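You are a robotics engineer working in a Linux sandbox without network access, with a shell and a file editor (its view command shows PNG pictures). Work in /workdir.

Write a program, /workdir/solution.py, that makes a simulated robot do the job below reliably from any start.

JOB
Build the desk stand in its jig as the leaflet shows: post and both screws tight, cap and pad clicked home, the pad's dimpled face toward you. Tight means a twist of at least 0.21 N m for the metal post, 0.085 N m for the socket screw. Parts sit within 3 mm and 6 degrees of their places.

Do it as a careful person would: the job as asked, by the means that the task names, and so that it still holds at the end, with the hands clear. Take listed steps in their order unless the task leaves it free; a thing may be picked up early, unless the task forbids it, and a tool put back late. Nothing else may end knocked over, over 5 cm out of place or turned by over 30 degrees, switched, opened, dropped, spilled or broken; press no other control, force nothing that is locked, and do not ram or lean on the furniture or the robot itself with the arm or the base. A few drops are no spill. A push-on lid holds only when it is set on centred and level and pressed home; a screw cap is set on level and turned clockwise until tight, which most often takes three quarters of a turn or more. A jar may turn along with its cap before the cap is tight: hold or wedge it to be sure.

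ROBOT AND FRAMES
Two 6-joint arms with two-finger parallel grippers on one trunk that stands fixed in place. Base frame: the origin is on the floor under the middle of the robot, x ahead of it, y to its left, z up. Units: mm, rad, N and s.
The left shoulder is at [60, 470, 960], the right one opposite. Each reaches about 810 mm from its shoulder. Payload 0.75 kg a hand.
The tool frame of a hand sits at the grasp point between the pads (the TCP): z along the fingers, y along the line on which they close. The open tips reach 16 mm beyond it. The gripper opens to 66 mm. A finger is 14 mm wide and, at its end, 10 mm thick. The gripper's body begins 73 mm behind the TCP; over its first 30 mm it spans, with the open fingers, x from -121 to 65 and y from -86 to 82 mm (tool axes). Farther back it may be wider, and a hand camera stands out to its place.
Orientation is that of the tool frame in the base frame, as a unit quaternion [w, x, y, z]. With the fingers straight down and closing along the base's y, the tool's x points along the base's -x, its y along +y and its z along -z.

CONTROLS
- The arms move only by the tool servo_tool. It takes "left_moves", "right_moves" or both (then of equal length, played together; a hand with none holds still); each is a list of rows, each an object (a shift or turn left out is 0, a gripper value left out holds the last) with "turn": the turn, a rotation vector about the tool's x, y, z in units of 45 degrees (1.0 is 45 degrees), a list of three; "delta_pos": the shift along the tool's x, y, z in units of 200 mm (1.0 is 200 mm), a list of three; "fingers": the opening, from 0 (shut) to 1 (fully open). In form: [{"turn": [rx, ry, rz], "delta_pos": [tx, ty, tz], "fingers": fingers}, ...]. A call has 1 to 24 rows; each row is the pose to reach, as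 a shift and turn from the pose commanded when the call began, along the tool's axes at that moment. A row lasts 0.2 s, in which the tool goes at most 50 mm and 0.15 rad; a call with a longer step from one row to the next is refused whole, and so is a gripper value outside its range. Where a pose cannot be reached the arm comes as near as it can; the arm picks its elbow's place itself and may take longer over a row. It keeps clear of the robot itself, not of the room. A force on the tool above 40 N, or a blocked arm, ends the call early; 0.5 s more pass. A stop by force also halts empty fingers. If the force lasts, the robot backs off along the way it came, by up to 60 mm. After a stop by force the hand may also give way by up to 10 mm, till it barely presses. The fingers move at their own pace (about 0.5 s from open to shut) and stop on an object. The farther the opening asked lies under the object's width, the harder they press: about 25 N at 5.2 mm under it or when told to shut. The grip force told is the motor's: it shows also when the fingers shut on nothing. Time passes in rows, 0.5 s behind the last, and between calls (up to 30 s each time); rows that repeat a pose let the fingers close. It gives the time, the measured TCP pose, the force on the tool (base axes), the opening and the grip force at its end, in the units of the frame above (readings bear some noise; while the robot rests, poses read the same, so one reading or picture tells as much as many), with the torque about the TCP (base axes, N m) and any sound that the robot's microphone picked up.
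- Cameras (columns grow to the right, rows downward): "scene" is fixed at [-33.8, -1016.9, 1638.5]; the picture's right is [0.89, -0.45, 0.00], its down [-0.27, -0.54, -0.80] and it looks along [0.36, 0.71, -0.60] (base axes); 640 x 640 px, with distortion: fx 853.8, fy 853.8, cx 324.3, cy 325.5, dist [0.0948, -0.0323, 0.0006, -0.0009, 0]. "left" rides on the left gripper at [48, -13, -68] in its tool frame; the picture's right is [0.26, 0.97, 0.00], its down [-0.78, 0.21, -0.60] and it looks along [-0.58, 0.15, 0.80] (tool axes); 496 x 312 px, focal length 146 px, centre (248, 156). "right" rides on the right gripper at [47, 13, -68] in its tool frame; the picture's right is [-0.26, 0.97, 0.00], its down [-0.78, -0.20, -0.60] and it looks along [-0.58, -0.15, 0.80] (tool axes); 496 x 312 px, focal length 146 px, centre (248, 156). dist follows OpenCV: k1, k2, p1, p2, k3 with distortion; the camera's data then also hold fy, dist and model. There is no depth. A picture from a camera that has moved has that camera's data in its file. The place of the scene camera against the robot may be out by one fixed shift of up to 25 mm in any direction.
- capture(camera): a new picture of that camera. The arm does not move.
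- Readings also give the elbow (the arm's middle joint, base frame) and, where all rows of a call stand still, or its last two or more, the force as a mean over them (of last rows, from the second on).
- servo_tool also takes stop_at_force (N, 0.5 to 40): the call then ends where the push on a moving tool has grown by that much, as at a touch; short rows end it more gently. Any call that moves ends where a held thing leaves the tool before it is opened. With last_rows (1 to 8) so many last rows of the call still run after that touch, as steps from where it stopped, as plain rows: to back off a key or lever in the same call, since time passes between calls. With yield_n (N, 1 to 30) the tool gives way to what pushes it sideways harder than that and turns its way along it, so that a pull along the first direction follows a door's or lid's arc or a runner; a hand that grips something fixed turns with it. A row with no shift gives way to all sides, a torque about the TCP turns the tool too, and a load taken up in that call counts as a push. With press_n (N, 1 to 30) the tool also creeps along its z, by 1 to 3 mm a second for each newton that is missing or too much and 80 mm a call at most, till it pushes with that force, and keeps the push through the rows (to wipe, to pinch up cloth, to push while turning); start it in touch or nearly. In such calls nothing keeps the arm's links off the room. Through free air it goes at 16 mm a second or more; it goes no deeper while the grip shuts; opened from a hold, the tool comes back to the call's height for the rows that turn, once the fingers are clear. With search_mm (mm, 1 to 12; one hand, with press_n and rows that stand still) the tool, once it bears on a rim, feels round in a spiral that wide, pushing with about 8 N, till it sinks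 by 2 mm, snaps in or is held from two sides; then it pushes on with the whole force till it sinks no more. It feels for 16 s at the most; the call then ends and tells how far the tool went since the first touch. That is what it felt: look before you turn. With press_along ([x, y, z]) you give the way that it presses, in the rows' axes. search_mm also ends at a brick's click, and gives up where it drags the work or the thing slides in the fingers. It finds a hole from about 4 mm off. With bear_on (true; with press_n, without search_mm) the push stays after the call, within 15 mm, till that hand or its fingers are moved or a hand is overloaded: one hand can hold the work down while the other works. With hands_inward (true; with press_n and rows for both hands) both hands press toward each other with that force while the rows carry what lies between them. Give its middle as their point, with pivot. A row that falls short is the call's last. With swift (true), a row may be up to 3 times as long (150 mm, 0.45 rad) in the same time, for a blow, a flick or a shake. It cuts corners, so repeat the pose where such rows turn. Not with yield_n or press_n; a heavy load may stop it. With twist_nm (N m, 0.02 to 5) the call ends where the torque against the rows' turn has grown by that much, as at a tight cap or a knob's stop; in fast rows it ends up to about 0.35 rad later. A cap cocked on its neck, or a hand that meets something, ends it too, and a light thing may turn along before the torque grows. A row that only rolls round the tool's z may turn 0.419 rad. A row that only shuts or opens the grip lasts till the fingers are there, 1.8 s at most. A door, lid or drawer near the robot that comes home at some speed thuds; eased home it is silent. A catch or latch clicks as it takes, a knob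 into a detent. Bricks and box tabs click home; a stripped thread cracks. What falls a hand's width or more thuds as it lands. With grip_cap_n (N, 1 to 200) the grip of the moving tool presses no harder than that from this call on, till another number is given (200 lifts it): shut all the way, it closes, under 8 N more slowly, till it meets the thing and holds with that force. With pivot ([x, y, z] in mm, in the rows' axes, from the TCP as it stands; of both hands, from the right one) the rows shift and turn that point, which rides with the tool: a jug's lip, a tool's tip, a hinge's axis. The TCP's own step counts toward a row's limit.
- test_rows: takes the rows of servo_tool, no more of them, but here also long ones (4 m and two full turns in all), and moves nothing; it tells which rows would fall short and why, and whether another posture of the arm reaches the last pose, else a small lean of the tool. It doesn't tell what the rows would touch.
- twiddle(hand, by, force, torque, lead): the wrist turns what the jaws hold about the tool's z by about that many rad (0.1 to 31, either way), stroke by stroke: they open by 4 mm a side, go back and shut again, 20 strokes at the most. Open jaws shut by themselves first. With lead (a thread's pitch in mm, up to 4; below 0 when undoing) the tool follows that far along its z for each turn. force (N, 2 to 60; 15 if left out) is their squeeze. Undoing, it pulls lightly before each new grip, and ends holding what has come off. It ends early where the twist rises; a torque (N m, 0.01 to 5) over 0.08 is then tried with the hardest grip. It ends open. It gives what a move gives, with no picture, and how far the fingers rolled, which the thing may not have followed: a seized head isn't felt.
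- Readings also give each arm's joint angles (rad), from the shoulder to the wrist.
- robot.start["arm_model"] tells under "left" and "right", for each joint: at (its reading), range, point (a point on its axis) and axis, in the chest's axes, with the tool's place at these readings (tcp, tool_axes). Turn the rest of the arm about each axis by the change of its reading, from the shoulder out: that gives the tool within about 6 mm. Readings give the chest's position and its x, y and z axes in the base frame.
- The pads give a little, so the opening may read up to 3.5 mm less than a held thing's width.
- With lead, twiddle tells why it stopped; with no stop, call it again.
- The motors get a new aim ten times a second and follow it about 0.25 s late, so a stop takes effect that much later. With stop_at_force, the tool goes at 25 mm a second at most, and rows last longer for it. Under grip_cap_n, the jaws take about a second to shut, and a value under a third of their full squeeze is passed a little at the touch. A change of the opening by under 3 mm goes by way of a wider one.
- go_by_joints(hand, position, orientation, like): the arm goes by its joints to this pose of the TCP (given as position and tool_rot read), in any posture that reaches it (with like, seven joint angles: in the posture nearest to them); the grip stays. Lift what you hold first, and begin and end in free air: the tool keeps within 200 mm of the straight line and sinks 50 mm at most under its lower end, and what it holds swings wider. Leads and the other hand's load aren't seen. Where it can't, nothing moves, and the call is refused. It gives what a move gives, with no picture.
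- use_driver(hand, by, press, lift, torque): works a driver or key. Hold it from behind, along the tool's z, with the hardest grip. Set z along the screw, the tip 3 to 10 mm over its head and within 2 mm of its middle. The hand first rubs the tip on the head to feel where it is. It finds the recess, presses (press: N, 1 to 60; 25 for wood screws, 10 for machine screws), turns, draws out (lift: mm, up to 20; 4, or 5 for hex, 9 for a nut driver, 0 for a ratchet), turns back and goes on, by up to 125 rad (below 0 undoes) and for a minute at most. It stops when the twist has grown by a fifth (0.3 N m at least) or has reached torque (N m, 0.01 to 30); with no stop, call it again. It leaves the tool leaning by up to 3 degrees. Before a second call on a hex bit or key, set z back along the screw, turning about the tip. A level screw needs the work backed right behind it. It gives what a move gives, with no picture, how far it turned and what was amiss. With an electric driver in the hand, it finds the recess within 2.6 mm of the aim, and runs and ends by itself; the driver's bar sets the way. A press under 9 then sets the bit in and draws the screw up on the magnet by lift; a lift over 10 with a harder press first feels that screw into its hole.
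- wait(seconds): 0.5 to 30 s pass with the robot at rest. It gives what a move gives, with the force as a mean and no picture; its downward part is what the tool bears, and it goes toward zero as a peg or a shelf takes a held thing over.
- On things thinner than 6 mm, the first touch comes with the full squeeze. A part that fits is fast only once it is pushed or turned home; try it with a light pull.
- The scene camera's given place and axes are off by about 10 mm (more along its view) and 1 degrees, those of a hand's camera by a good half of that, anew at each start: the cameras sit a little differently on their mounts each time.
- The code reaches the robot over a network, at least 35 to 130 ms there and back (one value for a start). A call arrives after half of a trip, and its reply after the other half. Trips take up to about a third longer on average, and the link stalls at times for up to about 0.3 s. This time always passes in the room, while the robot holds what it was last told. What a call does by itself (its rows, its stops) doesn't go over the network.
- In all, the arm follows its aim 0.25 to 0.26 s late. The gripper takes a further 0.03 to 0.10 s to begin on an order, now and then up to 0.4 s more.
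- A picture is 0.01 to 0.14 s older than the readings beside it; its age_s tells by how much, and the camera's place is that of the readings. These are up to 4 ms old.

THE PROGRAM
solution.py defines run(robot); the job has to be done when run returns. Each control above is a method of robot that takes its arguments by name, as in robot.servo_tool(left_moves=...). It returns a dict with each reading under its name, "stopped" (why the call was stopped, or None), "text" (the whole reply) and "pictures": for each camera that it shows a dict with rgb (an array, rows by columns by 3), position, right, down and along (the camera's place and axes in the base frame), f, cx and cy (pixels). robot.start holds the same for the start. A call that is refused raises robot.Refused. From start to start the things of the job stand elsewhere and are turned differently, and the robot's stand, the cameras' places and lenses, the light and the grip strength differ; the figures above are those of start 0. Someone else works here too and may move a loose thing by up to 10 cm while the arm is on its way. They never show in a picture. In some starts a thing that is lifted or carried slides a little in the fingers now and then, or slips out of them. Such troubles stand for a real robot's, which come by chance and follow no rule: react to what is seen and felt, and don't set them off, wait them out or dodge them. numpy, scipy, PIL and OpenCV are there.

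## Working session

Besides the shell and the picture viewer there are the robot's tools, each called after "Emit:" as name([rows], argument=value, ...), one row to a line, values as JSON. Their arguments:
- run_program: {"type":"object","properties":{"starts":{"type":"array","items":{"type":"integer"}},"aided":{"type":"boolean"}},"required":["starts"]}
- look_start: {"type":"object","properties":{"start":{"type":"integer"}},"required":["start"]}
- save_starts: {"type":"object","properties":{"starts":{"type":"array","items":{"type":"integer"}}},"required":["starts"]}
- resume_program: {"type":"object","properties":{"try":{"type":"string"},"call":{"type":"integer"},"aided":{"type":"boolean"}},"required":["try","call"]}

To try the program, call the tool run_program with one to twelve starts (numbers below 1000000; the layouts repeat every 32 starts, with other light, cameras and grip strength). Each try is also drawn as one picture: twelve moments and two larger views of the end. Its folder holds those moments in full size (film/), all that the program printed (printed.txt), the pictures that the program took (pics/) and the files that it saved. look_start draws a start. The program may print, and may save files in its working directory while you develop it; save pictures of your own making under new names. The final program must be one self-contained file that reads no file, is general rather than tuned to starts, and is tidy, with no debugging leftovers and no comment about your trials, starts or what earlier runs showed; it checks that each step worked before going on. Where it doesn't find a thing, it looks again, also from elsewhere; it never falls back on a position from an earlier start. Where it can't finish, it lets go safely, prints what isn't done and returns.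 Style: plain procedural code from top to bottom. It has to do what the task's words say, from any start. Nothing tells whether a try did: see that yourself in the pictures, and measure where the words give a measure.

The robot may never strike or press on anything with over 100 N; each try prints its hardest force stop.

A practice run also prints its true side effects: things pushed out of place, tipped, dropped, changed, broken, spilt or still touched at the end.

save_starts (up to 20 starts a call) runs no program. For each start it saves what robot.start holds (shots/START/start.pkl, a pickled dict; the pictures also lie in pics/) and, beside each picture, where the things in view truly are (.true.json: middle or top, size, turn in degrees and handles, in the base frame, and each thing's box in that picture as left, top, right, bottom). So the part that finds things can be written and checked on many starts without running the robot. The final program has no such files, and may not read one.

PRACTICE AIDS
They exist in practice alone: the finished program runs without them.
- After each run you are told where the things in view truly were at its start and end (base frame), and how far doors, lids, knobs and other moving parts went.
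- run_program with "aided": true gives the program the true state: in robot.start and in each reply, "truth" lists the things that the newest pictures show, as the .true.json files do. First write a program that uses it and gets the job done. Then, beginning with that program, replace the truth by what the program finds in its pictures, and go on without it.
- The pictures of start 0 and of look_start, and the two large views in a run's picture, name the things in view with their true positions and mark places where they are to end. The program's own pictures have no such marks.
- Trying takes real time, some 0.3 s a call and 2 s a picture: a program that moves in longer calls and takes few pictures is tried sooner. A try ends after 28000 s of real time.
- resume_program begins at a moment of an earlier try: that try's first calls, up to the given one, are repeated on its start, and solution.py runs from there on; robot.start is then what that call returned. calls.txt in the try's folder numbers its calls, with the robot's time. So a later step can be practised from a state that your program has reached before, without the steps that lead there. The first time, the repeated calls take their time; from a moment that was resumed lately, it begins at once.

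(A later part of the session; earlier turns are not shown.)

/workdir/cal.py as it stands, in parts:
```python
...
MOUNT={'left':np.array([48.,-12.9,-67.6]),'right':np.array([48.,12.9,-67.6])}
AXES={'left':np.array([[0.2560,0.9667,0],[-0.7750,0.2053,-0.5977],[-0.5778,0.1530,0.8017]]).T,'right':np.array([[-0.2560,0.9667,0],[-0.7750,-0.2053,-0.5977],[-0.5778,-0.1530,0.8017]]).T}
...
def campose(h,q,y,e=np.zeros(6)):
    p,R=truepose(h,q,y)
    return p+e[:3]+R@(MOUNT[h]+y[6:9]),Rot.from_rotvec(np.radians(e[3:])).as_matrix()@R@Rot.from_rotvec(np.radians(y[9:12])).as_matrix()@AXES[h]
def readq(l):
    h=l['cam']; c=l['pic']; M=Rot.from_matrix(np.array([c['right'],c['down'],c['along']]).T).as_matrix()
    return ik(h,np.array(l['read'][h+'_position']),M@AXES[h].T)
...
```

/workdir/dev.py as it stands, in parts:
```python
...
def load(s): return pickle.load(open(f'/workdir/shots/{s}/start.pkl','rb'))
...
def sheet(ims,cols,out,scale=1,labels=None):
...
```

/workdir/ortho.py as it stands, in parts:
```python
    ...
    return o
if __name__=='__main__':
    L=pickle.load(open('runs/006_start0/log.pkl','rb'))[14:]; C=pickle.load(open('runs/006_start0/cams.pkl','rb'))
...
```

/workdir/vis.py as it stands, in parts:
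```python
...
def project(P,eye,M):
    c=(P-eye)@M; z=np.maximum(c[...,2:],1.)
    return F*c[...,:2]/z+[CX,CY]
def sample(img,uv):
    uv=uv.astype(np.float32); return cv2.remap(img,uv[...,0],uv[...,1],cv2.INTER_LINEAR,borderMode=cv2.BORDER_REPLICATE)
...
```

```bash
cd /workdir; cat > c4.py <<'EOF'
from cal import *
L=pickle.load(open('runs/006_start0/log.pkl','rb'))[14:]
th,cal,dims,anchor,E=pickle.load(open('c3w.pkl','rb'))
prev=None
rows=[]
for l,e in zip(L,E):
    h=l['cam']; q=readq(l); eye,M=campose(h,q,cal[h],e); y=cal[h]
    R=M@(Rot.from_rotvec(np.radians(y[9:12])).as_matrix()@AXES[h]).T; p=eye-R@(MOUNT[h]+y[6:9])
    d=np.degrees(ik(h,p,R)-q)
    if prev is not None and l['tag']!='park': rows.append((h,l['tag'],np.degrees(q),np.degrees(q-prev),d))
    prev=q
for h in ('right','left'):
    A=[r for r in rows if r[0]==h]; D=np.array([r[4] for r in A]); print(h,D.mean(0),D.std(0))
    for r in A[1:33:2]+A[33::3]: print(r[1][:4],r[2][3:5].round(),r[3].round(1),r[4]-D.mean(0))
EOF
python3 c4.py
```

```text
right [ 0.44 -0.1   0.28 -1.4  -0.56 -2.02] [0.06 0.12 0.23 0.12 0.18 0.12]
grid [ 1. 78.] [ -0.1   0.    0.1   0.1   0.1 -50.3] [-0.   -0.07  0.08 -0.05  0.04  0.05]
grid [ 1. 78.] [ -0.    0.3  -0.   -0.1   0.3 -39.8] [-0.02 -0.07  0.12 -0.12 -0.01  0.21]
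grid [ 1. 84.] [ -2.6  18.4 -25.4   0.2   6.2  87. ] [ 0.05  0.02 -0.04 -0.27  0.05  0.18]
grid [ 1. 84.] [  0.1   0.2   0.1  -0.1  -0.  -49.4] [ 0.   -0.09  0.02 -0.13  0.08  0.14]
grid [ 1. 90.] [  0.    0.1   1.1   0.   -0.9 -39.5] [-0.   -0.12  0.24 -0.07 -0.17  0.01]
grid [ 1. 81.] [  6.3 -18.1  27.3  -0.1  -9.1  95.7] [-0.01 -0.13  0.26 -0.08 -0.16  0.04]
grid [ 1. 81.] [  0.1   0.   -0.1   0.1  -0.  -49.9] [ 0.04 -0.1   0.26 -0.02 -0.18  0.06]
grid [ 1. 78.] [  0.    0.    0.    0.   -0.  -39.8] [-0.01 -0.08  0.1  -0.01  0.   -0.08]
grid [ 0. 84.] [ 14.8  21.  -28.1  -0.5   6.4 104.6] [ 0.02  0.05 -0.13  0.06  0.15  0.01]
grid [ 0. 84.] [ -0.    0.1   0.2  -0.   -0.  -49.8] [ 0.03 -0.11  0.1   0.12 -0.03 -0.04]
grid [ 0. 92.] [  0.1  -0.   -0.   -0.    0.1 -39.7] [ 0.06  0.01 -0.09 -0.01  0.04  0.05]
grid [ 1. 90.] [ -7.5  11.1 -18.7   0.5  -2.2  82.1] [ 0.03  0.25 -0.53 -0.08  0.24  0.1 ]
grid [ 0. 91.] [  0.1   0.4  -0.8  -0.3   0.6 -50. ] [ 0.05 -0.07  0.   -0.03 -0.05  0.05]
grid [ 0. 88.] [ -0.2  -0.    0.5  -0.   -0.4 -40. ] [ 0.09  0.42 -0.86 -0.03  0.46  0.08]
grid [-0. 98.] [ 8.7 -3.3  5.8 -0.3 10.1 98.1] [ 0.03  0.22 -0.47  0.09  0.26  0.07]
grid [-0. 98.] [  0.1  -0.   -0.7  -0.    0.5 -49.8] [-0.    0.07 -0.27  0.13  0.11  0.03]
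nest [ 0. 69.] [ -0.    0.3   0.1  -0.   -0.  -44.6] [ 0.12 -0.02  0.15 -0.03 -0.29  0.08]
nest [ 0. 71.] [  0.   -0.1   0.5  -0.1  -0.2 -44.8] [ 0.05 -0.03  0.04  0.15 -0.04 -0.06]
towe [ 1. 73.] [ -0.1   0.1   0.9   0.1  -0.3 -45.1] [-0.01 -0.05  0.17  0.   -0.14  0.  ]
coll [ 1. 44.] [-11.4  -1.9  30.8   0.7 -29.7 107.8] [ 0.02  0.1   0.02  0.06  0.12 -0.13]
hold [ 1. 54.] [ -3.9  13.1 -23.8  -0.4  10.8  56.1] [-0.07  0.17 -0.14  0.06  0.24 -0.02]
arm [ 1. 70.] [  0.1  16.1 -31.9  -0.   15.6  30.4] [-0.05 -0.18  0.48 -0.03 -0.56 -0.03]
cap [ 1. 43.] [-12.8 -22.5  48.4   0.6 -26.1  85.7] [-0.17 -0.08  0.17  0.13 -0.02 -0.32]
pad [ 1. 76.] [ -6.3   8.2 -41.7  -0.1  32.9  74.2] [-0.06  0.18 -0.23 -0.23  0.1   0.12]
wash [ 1. 66.] [ 35.4  28.1 -31.3  -0.1 -11.2  75. ] [ 0.03  0.19 -0.39  0.04  0.16  0.01]
scre [ 0. 62.] [  0.    0.8  -1.5  -0.    0.6 -29.8] [-0.02  0.21 -0.41  0.35  0.11 -0.24]
left [ 0.59 -0.27  0.76 -0.58 -1.99  0.19] [0.07 0.22 0.38 0.19 0.28 0.12]
grid [ 1. 78.] [ -0.2   0.   -0.    0.    0.1 -40.1] [ 0.02 -0.17 -0.01 -0.06  0.21 -0.07]
grid [ 1. 78.] [ -4.6  17.8 -18.6   0.3   0.5  85.1] [-0.04 -0.27  0.08 -0.35  0.3  -0.  ]
grid [ 0. 78.] [  0.    0.1   0.1   0.1  -0.1 -50.2] [ 0.01 -0.07 -0.01 -0.09  0.23 -0.02]
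grid [ 0. 85.] [ -0.    0.2   0.1  -0.1   0.1 -39.5] [-0.11 -0.16  0.15 -0.26  0.11 -0.18]
grid [ 0. 90.] [ 17.4   9.8 -16.    0.1   5.8 107.3] [ 0.03 -0.06  0.   -0.3   0.25  0.1 ]
grid [ 0. 91.] [  0.    0.1  -0.1  -0.    0.  -50.3] [ 0.   -0.   -0.03 -0.06  0.16 -0.02]
grid [ 0. 81.] [ -0.    0.    0.2  -0.   -0.2 -39.7] [-0.01 -0.02 -0.11  0.04  0.25  0.06]
grid [-0. 78.] [  9.5 -15.3  18.1  -0.   -3.4  99.1] [ 0.01 -0.12 -0.07  0.13  0.18  0.03]
grid [-0. 77.] [  0.1  -0.    0.2   0.1  -0.2 -50.1] [-0.01 -0.1  -0.07  0.24  0.01 -0.2 ]
grid [-0. 84.] [  0.3   0.4  -0.1  -0.1   0.1 -39.5] [-0.02 -0.05 -0.09  0.23 -0.04 -0.08]
grid [-0. 92.] [ -9.7  13.5 -22.    0.    7.9  79.7] [-0.04 -0.04  0.04  0.09  0.03  0.06]
grid [-0. 92.] [  0.    0.1   0.2  -0.1  -0.2 -50. ] [-0.03  0.09 -0.08  0.23 -0.04  0.11]
grid [ 0. 91.] [  0.    0.6  -0.9  -0.2  -0.  -39.5] [-0.03 -0.2   0.38 -0.11 -0.18  0.02]
grid [-0. 88.] [ 13.9  -0.8   2.1  -0.1  -3.2 103.7] [ 0.01  0.11 -0.08 -0.03 -0.09  0.11]
grid [-0. 88.] [  0.    0.1  -0.1  -0.    0.3 -50. ] [ 0.03  0.21 -0.25  0.03 -0.1   0.12]
grid [-0. 98.] [ -0.    0.   -0.2   0.2   0.1 -39.4] [-0.02  0.07 -0.11  0.21 -0.09 -0.01]
nest [-0. 74.] [ -8.   22.9  -6.9   0.1 -23.6  42.2] [ 0.07  0.16 -0.   -0.14 -0.28  0.09]
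foot [-0. 67.] [ -3.5 -22.7  34.9  -0.   -6.1  26.3] [ 0.18  0.35 -0.4   0.08 -0.03  0.11]
dome [ 0. 53.] [-15.6 -10.5  23.   -0.1 -12.9 -95.1] [ 0.17  0.23 -0.15  0.06 -0.09  0.1 ]
weig [ 0. 78.] [ -0.2  29.4 -54.3   0.   25.6 -79.9] [-0.09  0.15 -0.03  0.22  0.09 -0.21]
post [ 0. 63.] [-0.1  0.5  0.1 -0.  -0.2 39.5] [-0.03 -0.12  0.19 -0.09 -0.    0.06]
slee [ 0. 71.] [-0.   1.6 -2.8  0.2  0.9 39.6] [-0.07 -0.53  1.21 -0.23 -0.85 -0.11]
wash [ 0. 59.] [ 8.3 -2.1  2.5 -0.1 -7.3  8.4] [-0.17  0.71 -1.3   0.34  0.86 -0.35]
```

```bash
cd /workdir
python3 -c "
from dev import *
L=pickle.load(open('runs/006_start0/log.pkl','rb'))
def g(k):
    im=cv2.resize((255*(L[k]['pic']['rgb'][100:]/255)**.45).astype(np.uint8),None,fx=4,fy=4,interpolation=cv2.INTER_CUBIC)
    for x in range(0,496,20): im[::8,x*4+2]=(255,0,0); cv2.putText(im,str(x),(x*4-10,12),0,.45,(255,0,255),1)
    for y in range(0,212,20): im[y*4+2,::8]=(255,0,0); cv2.putText(im,str(y+100),(0,y*4+6),0,.45,(255,0,255),1)
    return im
sheet([g(1),g(7)],1,'v/a.png')
"
```

```text
(no output)
```

View /workdir/v/a.png

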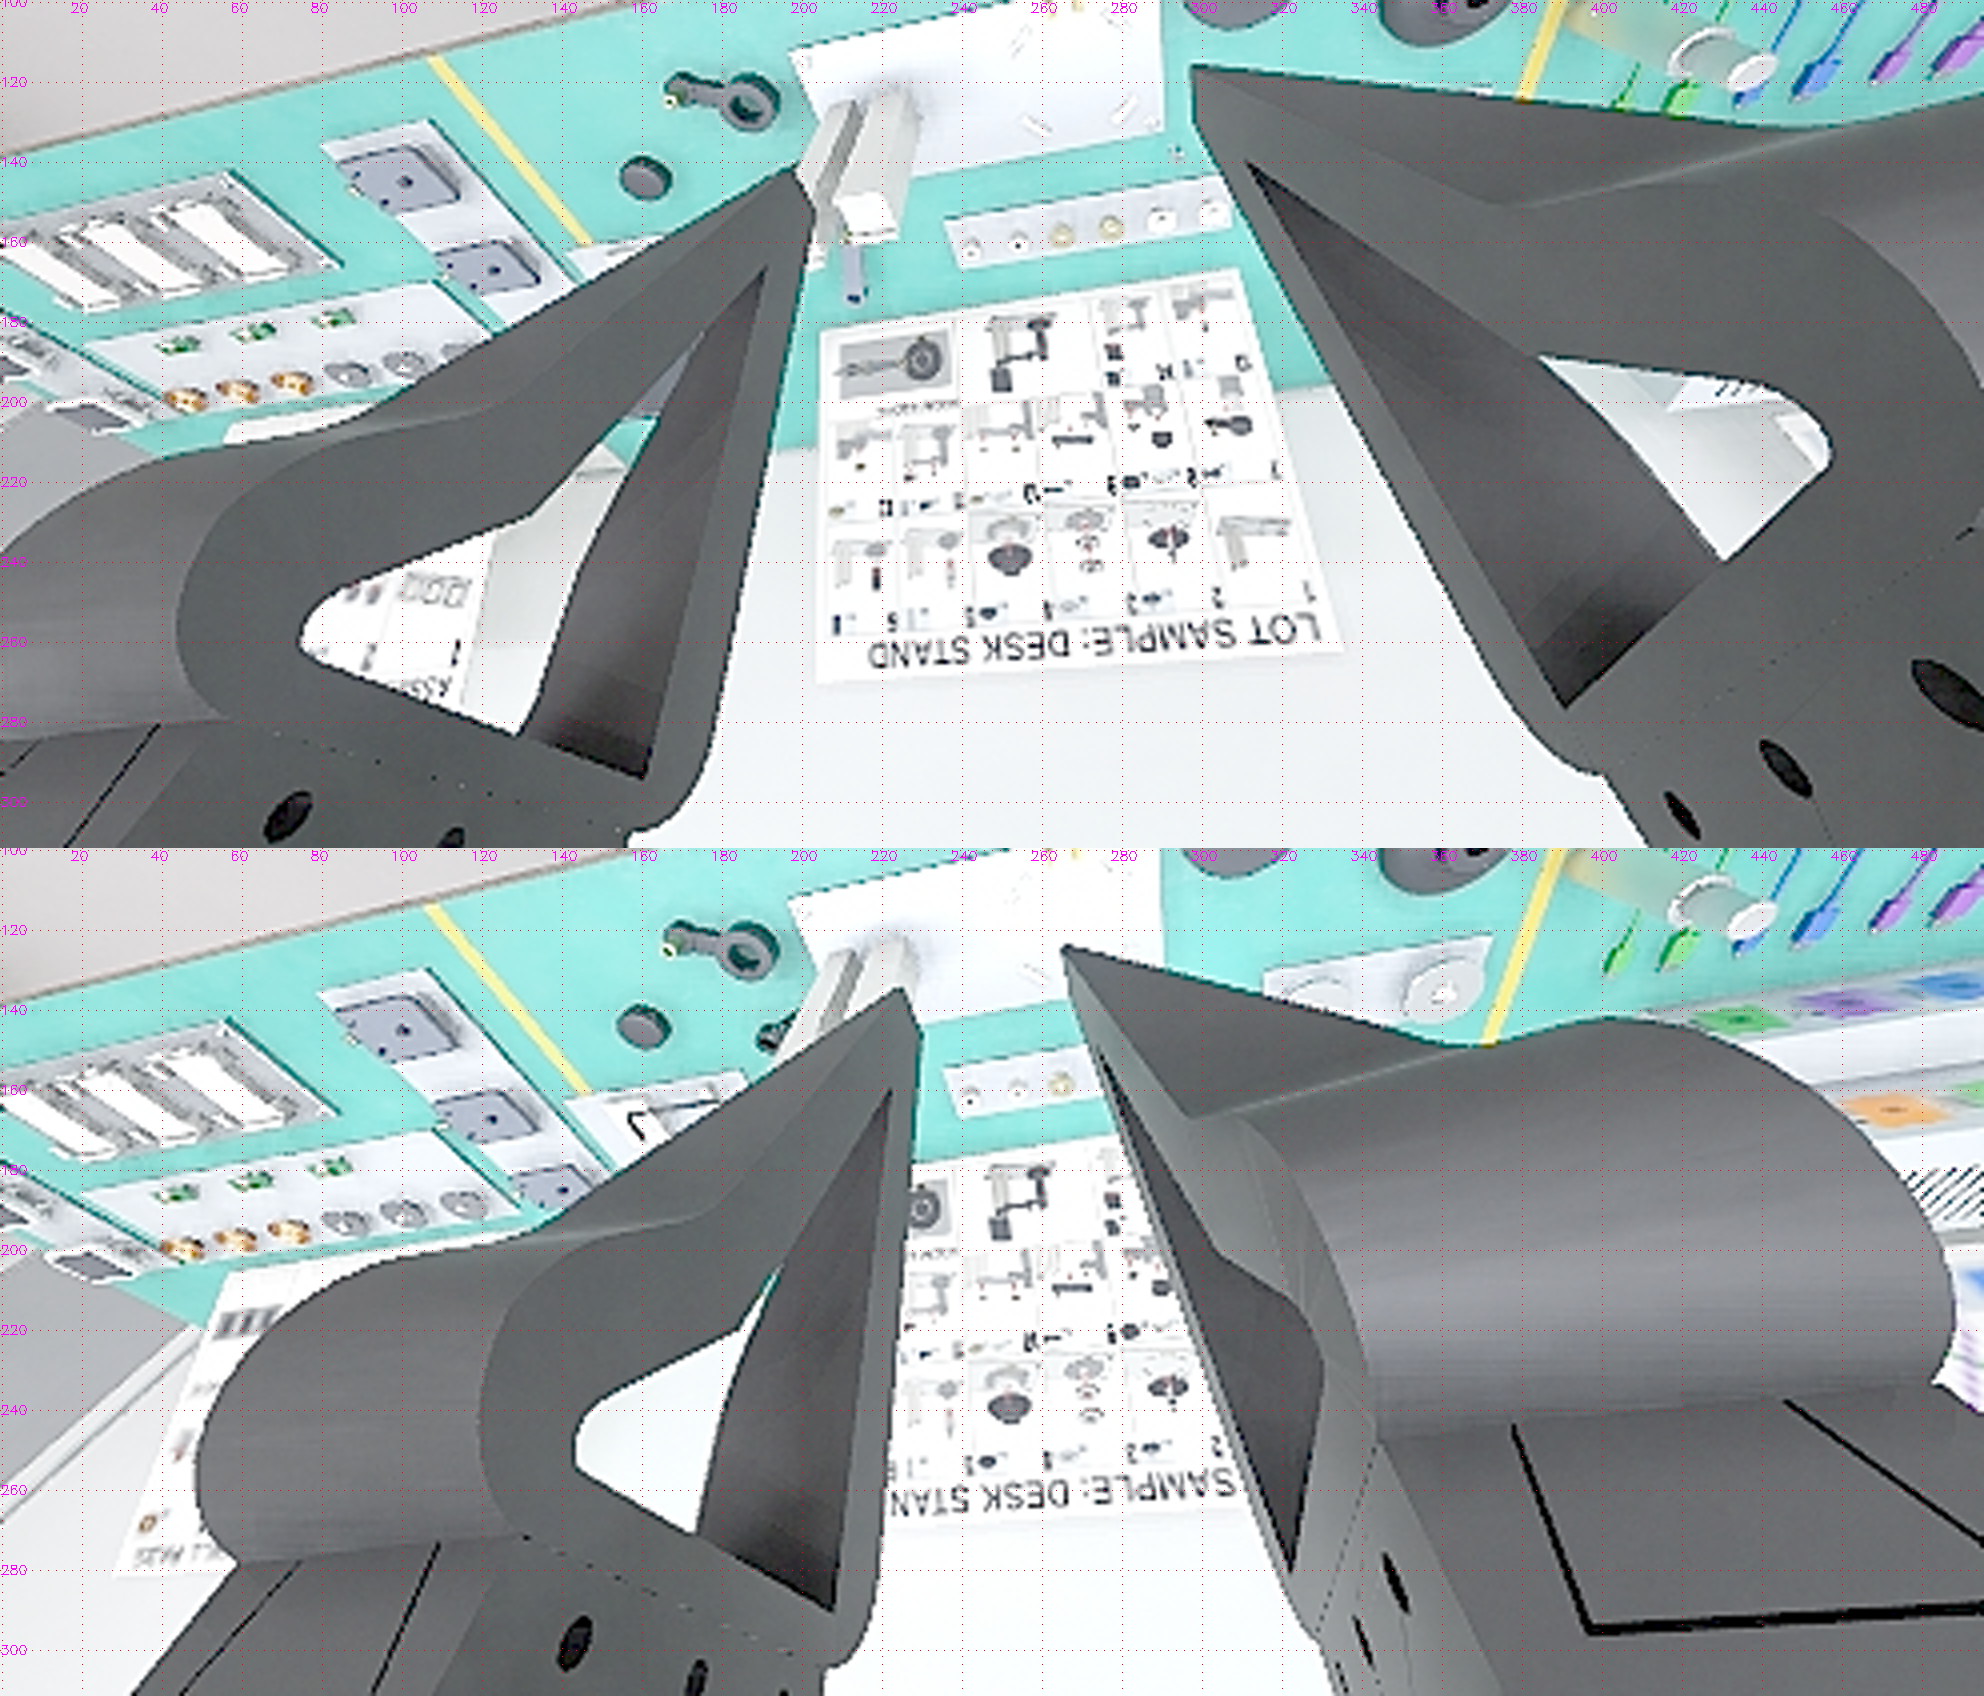

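```bash
cd /workdir; cat > f1.py <<'EOF'
from cal import *
th,cal,dims,anchor,E=pickle.load(open('c3w.pkl','rb'))
y=cal['right']; e=MOUNT['right']+y[6:9]; M=Rot.from_rotvec(np.radians(y[9:12])).as_matrix()@AXES['right']
def tri(obs):
    A=np.zeros((3,3));b=np.zeros(3)
    for s,g,u,v in obs:
        d=M@[(u-CX)/F,(v-CY)/F,1]; o=e-[0,s*g/2,0]; d=d*[1,s,1]; o=o*[1,s,1]; d/=np.linalg.norm(d); Q=np.eye(3)-np.outer(d,d); A+=Q; b+=Q@o
    return np.linalg.solve(A,b)
for n,s,a,b in [('A',-1,(197.7,140.7),(224.8,134)),('B',-1,(202.8,152.5),(229.6,146.5)),('apex',-1,(190.5,165.5),(222,159.7)),('hb',-1,(161,293.8),(207.8,290)),('notch',-1,(156,307.5),(205,304.5)),('hk',-1,(132.5,228.5),(184,220)),('bolt',-1,(71.5,303.5),(143,298)),('k',-1,(126,201),(177,190)),
 ('A',1,(297,115.3),(265,123.2)),('B',1,(297.7,129),(266,137)),('k',1,(375,150.5),(297,167.5)),('hb',1,(390.7,276),(322,280.5)),('notch',1,(400.5,293),(329.5,297.5)),('hk',1,(383,188),(304,201))]:
    print(n,s,tri([(s,65.9,*a),(s,26.1,*b)]))
def on(s,g,u,v,ax,val):
    d=M@[(u-CX)/F,(v-CY)/F,1]*[1,s,1]; o=(e-[0,s*g/2,0])*[1,s,1]; return o+d*(val-o[ax])/d[ax]
print('far edge',on(-1,65.9,179.5,275,1,0),on(1,65.9,371,270,1,0),on(-1,65.9,192,212,1,0))
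print('near edge',on(1,65.9,430,130,1,0),on(1,26.1,350,146,1,0),on(-1,65.9,100,195.5,1,0),on(-1,26.1,140,190,1,0))
print('hole base',on(-1,65.9,80,265,1,0),on(-1,65.9,128,283,1,0),on(1,65.9,431,239.5,1,0),on(1,65.9,455,218,1,0))
print('hole near',on(-1,65.9,86,246,1,0),on(1,65.9,440,194.5,1,0))
EOF
python3 f1.py
```

```text
A -1 [ 7.51  0.95 18.2 ]
B -1 [-0.71  0.06 14.82]
apex -1 [ 2.47  1.87 -2.72]
hb -1 [-17.87   7.51 -55.25]
notch -1 [-18.18   7.84 -59.  ]
hk -1 [ 10.09   6.29 -43.27]
bolt -1 [ 11.93   8.05 -62.02]
k -1 [ 18.27   6.41 -37.54]
A 1 [ 8.8   0.49 17.09]
B 1 [ 1.74 -0.71 12.48]
k 1 [ 19.62   5.87 -38.49]
hb 1 [-16.03   7.22 -55.45]
notch 1 [-18.75   8.15 -58.95]
hk 1 [ 11.77   5.83 -44.16]
far edge [-15.52   0.   -50.46] [ -8.06   0.   -55.64] [-10.29   0.   -25.59]
near edge [ 34.61   0.   -52.25] [ 47.98   0.   -68.16] [ 28.54   0.   -44.54] [ 32.91   0.   -50.63]
hole base [ 21.13  -0.   -57.63] [  6.63   0.   -57.62] [ 19.67   0.   -59.28] [ 25.85   0.   -59.36]
hole near [ 22.8    0.   -54.46] [ 27.34   0.   -56.91]
```

```bash
cd /workdir; cat > f2.py <<'EOF'
from cal import *
from scipy.optimize import least_squares
# edges: p0, p1 in finger coords (x, y outward, z); side: which fingers ('far' from camera, 'near'), sign of the outside normal set by a point inside
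ED=[[(7.3,.4,16.8),(0.5,0,14.5)],[(-.7,.3,11),(-18.5,6.3,-48)],[(9.5,1.5,13),(25,12,-30)],[(5,3,-14),(10,5.8,-40)],[(22,7.7,-56),(0,7.7,-56)],[(13,6.5,-46),(22,7.3,-52)]]
ED=np.array(ED,float)
INS=np.array([[3,1,8],[0,2,0],[10,4,-15],[14,5,-25],[10,8,-62],[22,6,-42]],float)
def geom(ED,h,m,gap):
    e=MOUNT[h]+m[...,:3]; M=Rot.from_rotvec(np.radians(m[3:])).as_matrix()@AXES[h]; out=[]
    for s in (-1,1):
        for k,(a,b) in enumerate(ED):
            near=(s*MOUNT[h][1]>0)
            if k>=3 and (gap<50 or (near and k==3)): continue
            t=np.linspace(0,1,4 if k==0 else 16)[:,None]
            if k==4: t=t*(.25 if near else .6)
            P=(a+(b-a)*t+[0,gap/2,0])*[1,s,1]; uv=project(P,e,M); d=uv[-1]-uv[0]; n=np.array([-d[1],d[0]])/np.hypot(*d)
            if n@(project((INS[k]+[0,gap/2,0])*[1,s,1],e,M)-uv[0])>0: n=-n
            out.append((uv,np.tile(n,(len(uv),1)),np.full(len(uv),k)))
    return [np.concatenate(x) for x in zip(*out)]
def coarse(g,h,gap):
    best=(-1e9,None); c=np.zeros(3)
    for step,n in((2.5,3),(1,2)):
        for d in np.mgrid[-n:n+1,-n:n+1,-n:n+1].reshape(3,-1).T*step+c:
            uv,nn,k=geom(ED,h,np.r_[d,0,0,0],gap); k=k<3
            sc=(sample(g,(uv+4*nn)[None,k])-sample(g,(uv-4*nn)[None,k])).mean()
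            if sc>best[0]: best=(sc,d)
        c=best[1]
    return np.r_[c,0,0,0]
def meas(G,uv,n,r):
    s=np.arange(-r,r+.01,.25); p=sample(G,uv[:,None]+s[None,:,None]*n[:,None]); d=p[:,4:]-p[:,:-4]; s=s[2:-2]
    sc=d*(p[:,:-4]<np.maximum(p[:,4:]*.9,60))*(sample(G,(uv[:,None]+(s[None,:,None]-3)*n[:,None]))<70); k=sc.argmax(1); i=np.arange(len(k)); w=np.maximum(d-.5*d[i,k][:,None],0)*(abs(s-s[k][:,None])<2.1)
    return (w*s).sum(1)/(w.sum(1)+1e-9),(sc[i,k]>12)&(uv[:,1]<305)&(uv[:,0]>5)&(uv[:,0]<490)
if __name__=='__main__':
    V=[]
    for s in range(32):
        st=load(s)
        for h in SH: V.append((len(V),h,st[h+'_finger_gap'],st['pictures'][h]['rgb']))
    L=pickle.load(open('runs/006_start0/log.pkl','rb'))
    for l in L[2:12]: V.append((list(SH).index(l['cam']),l['cam'],l['read'][l['cam']+'_finger_gap'],l['pic']['rgb']))
    G=[cv2.GaussianBlur(v[3].astype(np.float32).mean(2),(0,0),.6) for v in V]
    m=np.array([coarse(cv2.GaussianBlur(np.clip(G[i],30,90),(0,0),2),V[i][1],V[i][2]) for i in range(64)])
    E0=ED.copy()
    for r in (7,5,4,3,3,2,2):
        n=ED.size; N=n+64*6; A=np.zeros((N,N)); b=np.zeros(N); res=[]
        for (i,h,gap,_),g in zip(V,G):
            uv,nn,k=geom(ED,h,m[i],gap); off,ok=meas(g,uv,nn,r+1)
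            U=[geom(ED+1e-3*d.reshape(ED.shape),h,m[i],gap)[0] for d in np.eye(n)]+[geom(ED,h,m[i]+1e-3*d,gap)[0] for d in np.eye(6)]
            J=((np.array(U)-uv)*nn).sum(2).T/1e-3; w=ok/(1+(off/(r/3))**2)**2*4; idx=np.r_[np.arange(n),n+6*i+np.arange(6)]
            A[np.ix_(idx,idx)]+=J.T@(J*w[:,None]); b[idx]+=J.T@(w*off); res.append(np.c_[k,off][ok])
        pr=np.r_[np.full(n,.3),np.tile([1/9]*3+[1/.16]*3,64)]
        dx=np.linalg.solve(A+np.diag(pr),b-pr*np.r_[(ED-E0).ravel(),m.ravel()]); ED=ED+dx[:n].reshape(ED.shape); m+=dx[n:].reshape(-1,6)
        res=np.vstack(res); print(r,[round(np.median(abs(res[res[:,0]==k,1])),2) for k in range(len(ED))])
    print(ED.reshape(-1,6)); print(m[:2],m.mean(0),m.std(0),abs(m).max(0)); print(np.sort(np.linalg.norm(m[:,:3],axis=1)))
    pickle.dump((ED,m),open('f2.pkl','wb'))
    ims=[]
    for j in (2,3,9,12,13,67):
        i,h,gap,im=V[j]; im=cv2.resize(im,None,fx=2,fy=2)
        for u in geom(ED,h,m[i],gap)[0]: cv2.circle(im,(int(u[0]*2+1),int(u[1]*2+1)),1,(255,0,0),-1)
        ims.append(im[200:])
    sheet(ims,2,'v/a.png',scale=.8)
EOF
export OPENBLAS_NUM_THREADS=1; time python3 f2.py
```

```text
7 [np.float64(1.0), np.float64(1.1), np.float64(2.41), np.float64(5.4), np.float64(4.49), np.float64(3.2)]
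5 [np.float64(0.36), np.float64(0.21), np.float64(0.9), np.float64(1.43), np.float64(1.5), np.float64(2.79)]
4 [np.float64(0.14), np.float64(0.14), np.float64(0.16), np.float64(0.23), np.float64(0.58), np.float64(0.36)]
3 [np.float64(0.13), np.float64(0.15), np.float64(0.13), np.float64(0.14), np.float64(0.39), np.float64(0.21)]
3 [np.float64(0.13), np.float64(0.15), np.float64(0.12), np.float64(0.13), np.float64(0.29), np.float64(0.17)]
2 [np.float64(0.12), np.float64(0.15), np.float64(0.12), np.float64(0.13), np.float64(0.24), np.float64(0.15)]
2 [np.float64(0.12), np.float64(0.15), np.float64(0.12), np.float64(0.13), np.float64(0.2), np.float64(0.14)]
[[  7.3    0.25  16.77   0.43   0.15  16.55]
 [ -2.37   0.68  11.63 -22.96   6.29 -46.42]
 [  9.67   3.39  13.85  18.15  21.2  -27.43]
 [  5.63   3.61 -13.82  10.53   6.2  -39.86]
 [ 21.98   7.41 -55.19   0.26   9.52 -54.76]
 [ 13.7    6.67 -45.32  20.88   7.58 -53.01]]
[[ 1.64  2.04  2.49  0.1   0.72 -0.01]
 [ 1.87 -0.26 -1.07 -0.28 -0.04  0.31]] [ 0.5   0.25 -0.41  0.01  0.   -0.04] [4.22 3.05 6.23 0.35 0.41 0.36] [11.64  7.21 14.46  1.01  1.06  0.84]
[ 1.83  1.9   1.95  2.17  2.28  2.62  2.8   3.42  3.61  3.64  3.65  3.68  3.71  3.81  3.84  4.07  4.22  4.29  4.36  4.5   4.59  4.61  4.61  4.82  4.99  5.24  5.29  5.33
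  5.5   5.51  5.52  5.69  5.8   6.35  7.05  7.54  7.68  7.83  8.21  8.32  8.42  8.66  8.78  8.95  9.35  9.4   9.51  9.98 10.22 10.23 10.31 11.23 11.3  11.74 11.85 12.57
 13.06 13.14 13.34 13.74 14.   14.25 14.77 15.98]
real	1m45.700s
user	1m43.491s
sys	0m0.627s
```

View /workdir/v/a.png

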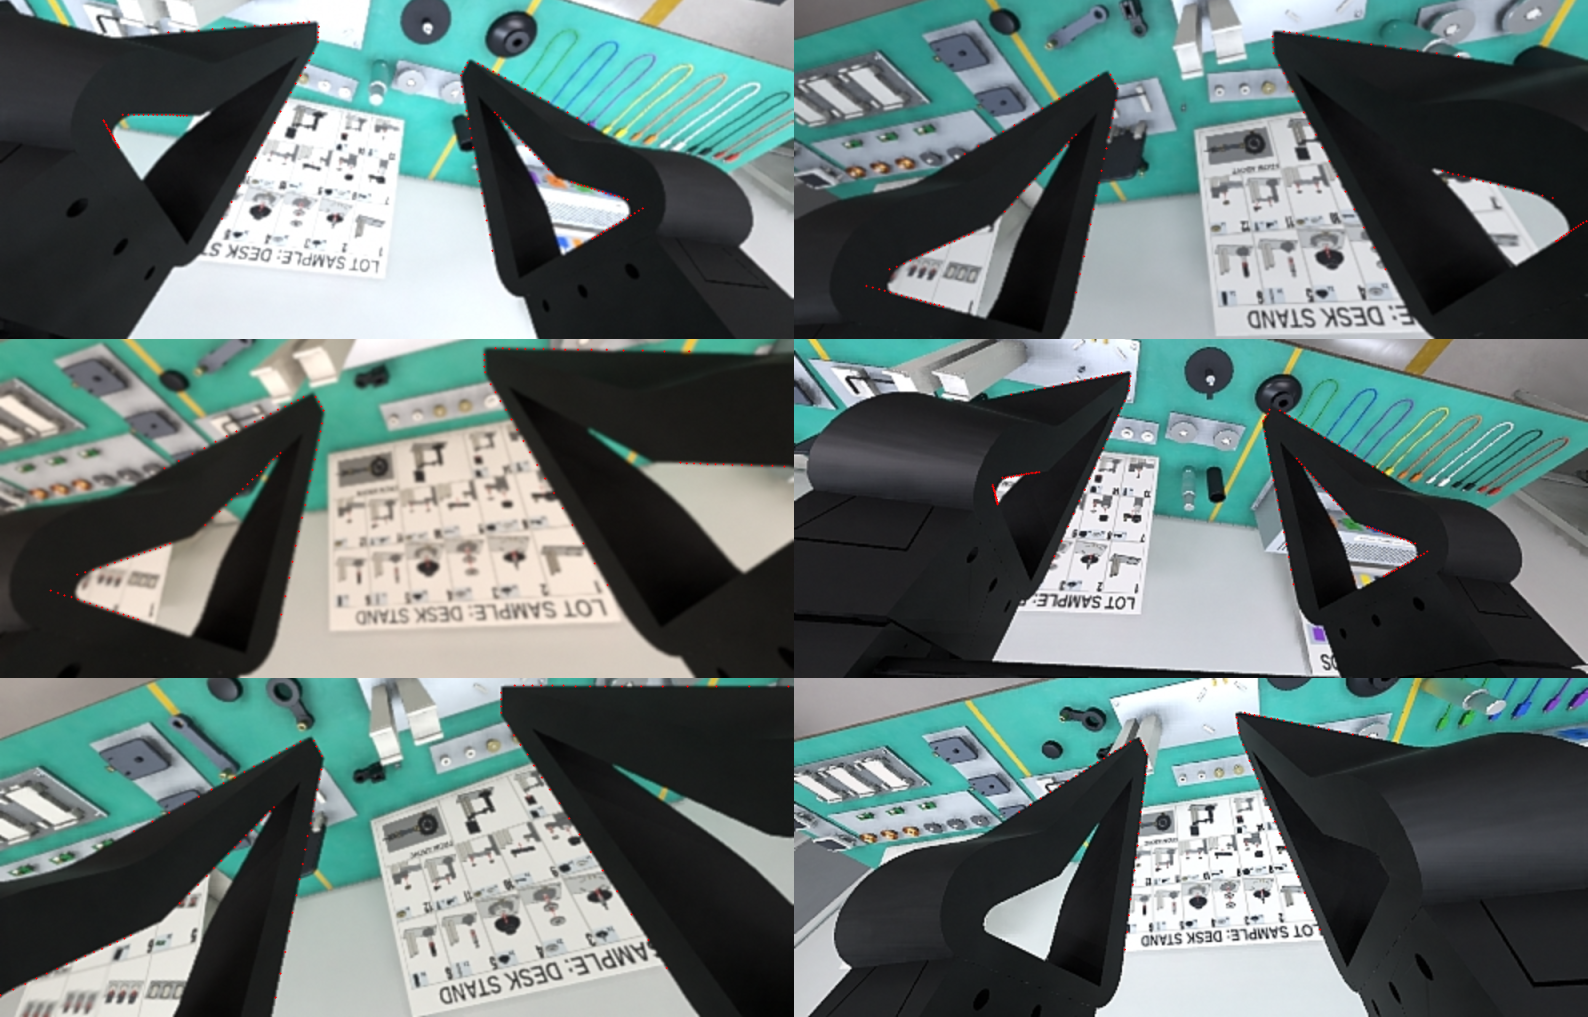

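```bash
cd /workdir
cat > f3.py <<'EOF'
from f2 import *
from scipy.special import erf
ED,m=pickle.load(open('f2.pkl','rb'))
for i in range(0,64,3):
    s,h=i//2,list(SH)[i%2]; st=load(s); g=st['pictures'][h]['rgb'].astype(np.float32).mean(2)
    uv,n,k=geom(ED,h,m[i],66); sel=np.where(k==1)[0][[13,14,15,29,30,31]]
    t=np.arange(-6,6.01,.5); p=sample(g,uv[sel,None]+t[None,:,None]*n[sel,None]); lo,hi=p[:,:3].mean(1),p[:,-3:].mean(1)
    j=np.argmin(p[:,-6:].std(1)); print(s,h,int(lo[j]),int(hi[j]),((p[j]-lo[j])/(hi[j]-lo[j]))[6:19])
EOF
python3 f3.py
```

```text
0 left 39 211 [0.01 0.01 0.01 0.03 0.13 0.29 0.48 0.67 0.86 0.94 1.01 1.01 1.01]
1 right 27 175 [-0.   -0.   -0.02 -0.04  0.09  0.24  0.53  0.85  0.96  1.02  1.02  1.01  1.01]
3 left 34 233 [ 0.   -0.   -0.01 -0.    0.05  0.19  0.47  0.76  0.93  1.03  1.03  1.01  1.  ]
4 right 33 233 [ 0.01  0.   -0.    0.03  0.11  0.23  0.39  0.57  0.73  0.86  0.94  0.98  1.  ]
6 left 31 152 [ 0.01  0.02 -0.01 -0.03 -0.06 -0.07  0.53  1.18  1.13  1.02  1.    0.99  0.99]
7 right 25 167 [-0.   -0.01  0.02  0.05  0.19  0.38  0.58  0.77  0.9   0.98  1.01  1.02  1.01]
9 left 29 186 [ 0.01 -0.   -0.01 -0.02 -0.01  0.19  0.43  0.71  1.    1.04  1.03  1.02  1.  ]
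10 right 24 170 [ 0.   -0.01 -0.01  0.01  0.09  0.32  0.57  0.81  1.01  1.03  1.03  1.01  0.99]
12 left 25 162 [-0.   -0.    0.02  0.08  0.17  0.34  0.52  0.67  0.82  0.88  0.94  0.95  0.96]
13 right 28 193 [ 0.   -0.   -0.01 -0.03 -0.04  0.2   0.47  0.79  1.07  1.06  1.01  0.99  0.99]
15 left 23 135 [-0.   -0.    0.04  0.09  0.23  0.4   0.56  0.74  0.86  0.94  0.97  0.98  0.98]
16 right 28 190 [-0.   -0.01 -0.02 -0.04 -0.06  0.11  0.7   1.16  1.09  1.02  1.01  1.    1.  ]
18 left 33 201 [-0.01 -0.01  0.    0.03  0.15  0.36  0.56  0.77  0.92  0.98  1.01  1.    1.  ]
19 right 30 177 [ 0.01  0.01  0.   -0.    0.07  0.18  0.35  0.57  0.77  0.89  0.98  1.01  1.01]
21 left 31 161 [ 0.01  0.    0.   -0.04 -0.06  0.24  0.84  1.35  1.16  0.95  0.96  1.01  1.01]
22 right 27 189 [ 0.01  0.   -0.01 -0.01  0.03  0.21  0.59  0.9   1.    1.05  1.02  1.    1.  ]
24 left 40 247 [ 0.01  0.01  0.01 -0.01 -0.03 -0.    0.15  0.37  0.6   0.78  0.88  0.95  1.  ]
25 right 23 160 [ 0.01 -0.   -0.02 -0.01  0.03  0.21  0.45  0.7   0.92  1.02  1.01  1.01  1.  ]
27 left 33 211 [ 0.01 -0.   -0.02 -0.05  0.02  0.28  0.6   0.91  1.11  1.04  1.    0.99  0.99]
28 right 32 212 [ 0.   -0.   -0.01 -0.02  0.13  0.33  0.58  0.84  0.98  1.02  1.03  1.01  1.  ]
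30 left 26 206 [ 0.01  0.   -0.   -0.02 -0.04  0.1   0.31  0.6   0.91  1.07  1.05  1.02  1.01]
31 right 23 181 [-0.   -0.   -0.02 -0.03  0.07  0.21  0.54  0.95  1.07  1.05  1.03  1.01  1.01]
```

```bash
cd /workdir; ls -la; wc -l *.py
```

```text
total 132
drwxr-xr-x  8 agent agent 4096 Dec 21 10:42 .
drwxr-xr-x 22 root  root  4096 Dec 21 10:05 ..
drwxr-xr-x  2 agent agent 4096 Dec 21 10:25 __pycache__
-rw-r--r--  1 agent agent 2744 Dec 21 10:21 ba.py
-rw-r--r--  1 agent agent 1933 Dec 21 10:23 ba2.py
-rw-r--r--  1 agent agent 2759 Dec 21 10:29 c1.pkl
-rw-r--r--  1 agent agent  751 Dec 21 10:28 c1.py
-rw-r--r--  1 agent agent  951 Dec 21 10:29 c2.py
-rw-r--r--  1 agent agent 4061 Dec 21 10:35 c3.pkl
-rw-r--r--  1 agent agent  862 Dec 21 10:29 c3.py
-rw-r--r--  1 agent agent 9664 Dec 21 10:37 c3w.pkl
-rw-r--r--  1 agent agent  697 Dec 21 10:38 c4.py
-rw-r--r--  1 agent agent 8772 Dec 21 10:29 cal.py
-rw-r--r--  1 agent agent 1660 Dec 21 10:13 dev.py
-rw-r--r--  1 agent agent 3029 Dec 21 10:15 ex.py
-rw-r--r--  1 agent agent 1470 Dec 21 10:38 f1.py
-rw-r--r--  1 agent agent 3552 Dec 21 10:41 f2.pkl
-rw-r--r--  1 agent agent 3825 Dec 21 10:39 f2.py
-rw-r--r--  1 agent agent  500 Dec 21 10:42 f3.py
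-rw-r--r--  1 agent agent 1158 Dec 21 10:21 kin.py
-rw-r--r--  1 agent agent 1215 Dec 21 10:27 ortho.py
drwxr-xr-x  2 agent agent 4096 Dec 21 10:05 pics
drwxr-xr-x  7 agent agent 4096 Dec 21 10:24 runs
drwxr-xr-x 34 agent agent 4096 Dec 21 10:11 shots
-rw-r--r--  1 agent agent  894 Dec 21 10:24 solution.py
drwxr-xr-x  3 agent agent 4096 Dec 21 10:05 start0
drwxr-xr-x  2 agent agent 4096 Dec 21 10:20 v
-rw-r--r--  1 agent agent 3883 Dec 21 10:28 vis.py
   54 ba.py
   35 ba2.py
    9 c1.py
   17 c2.py
   13 c3.py
   14 c4.py
  122 cal.py
   30 dev.py
   62 ex.py
   17 f1.py
   59 f2.py
    8 f3.py
   20 kin.py
   19 ortho.py
   21 solution.py
   76 vis.py
  576 total
```

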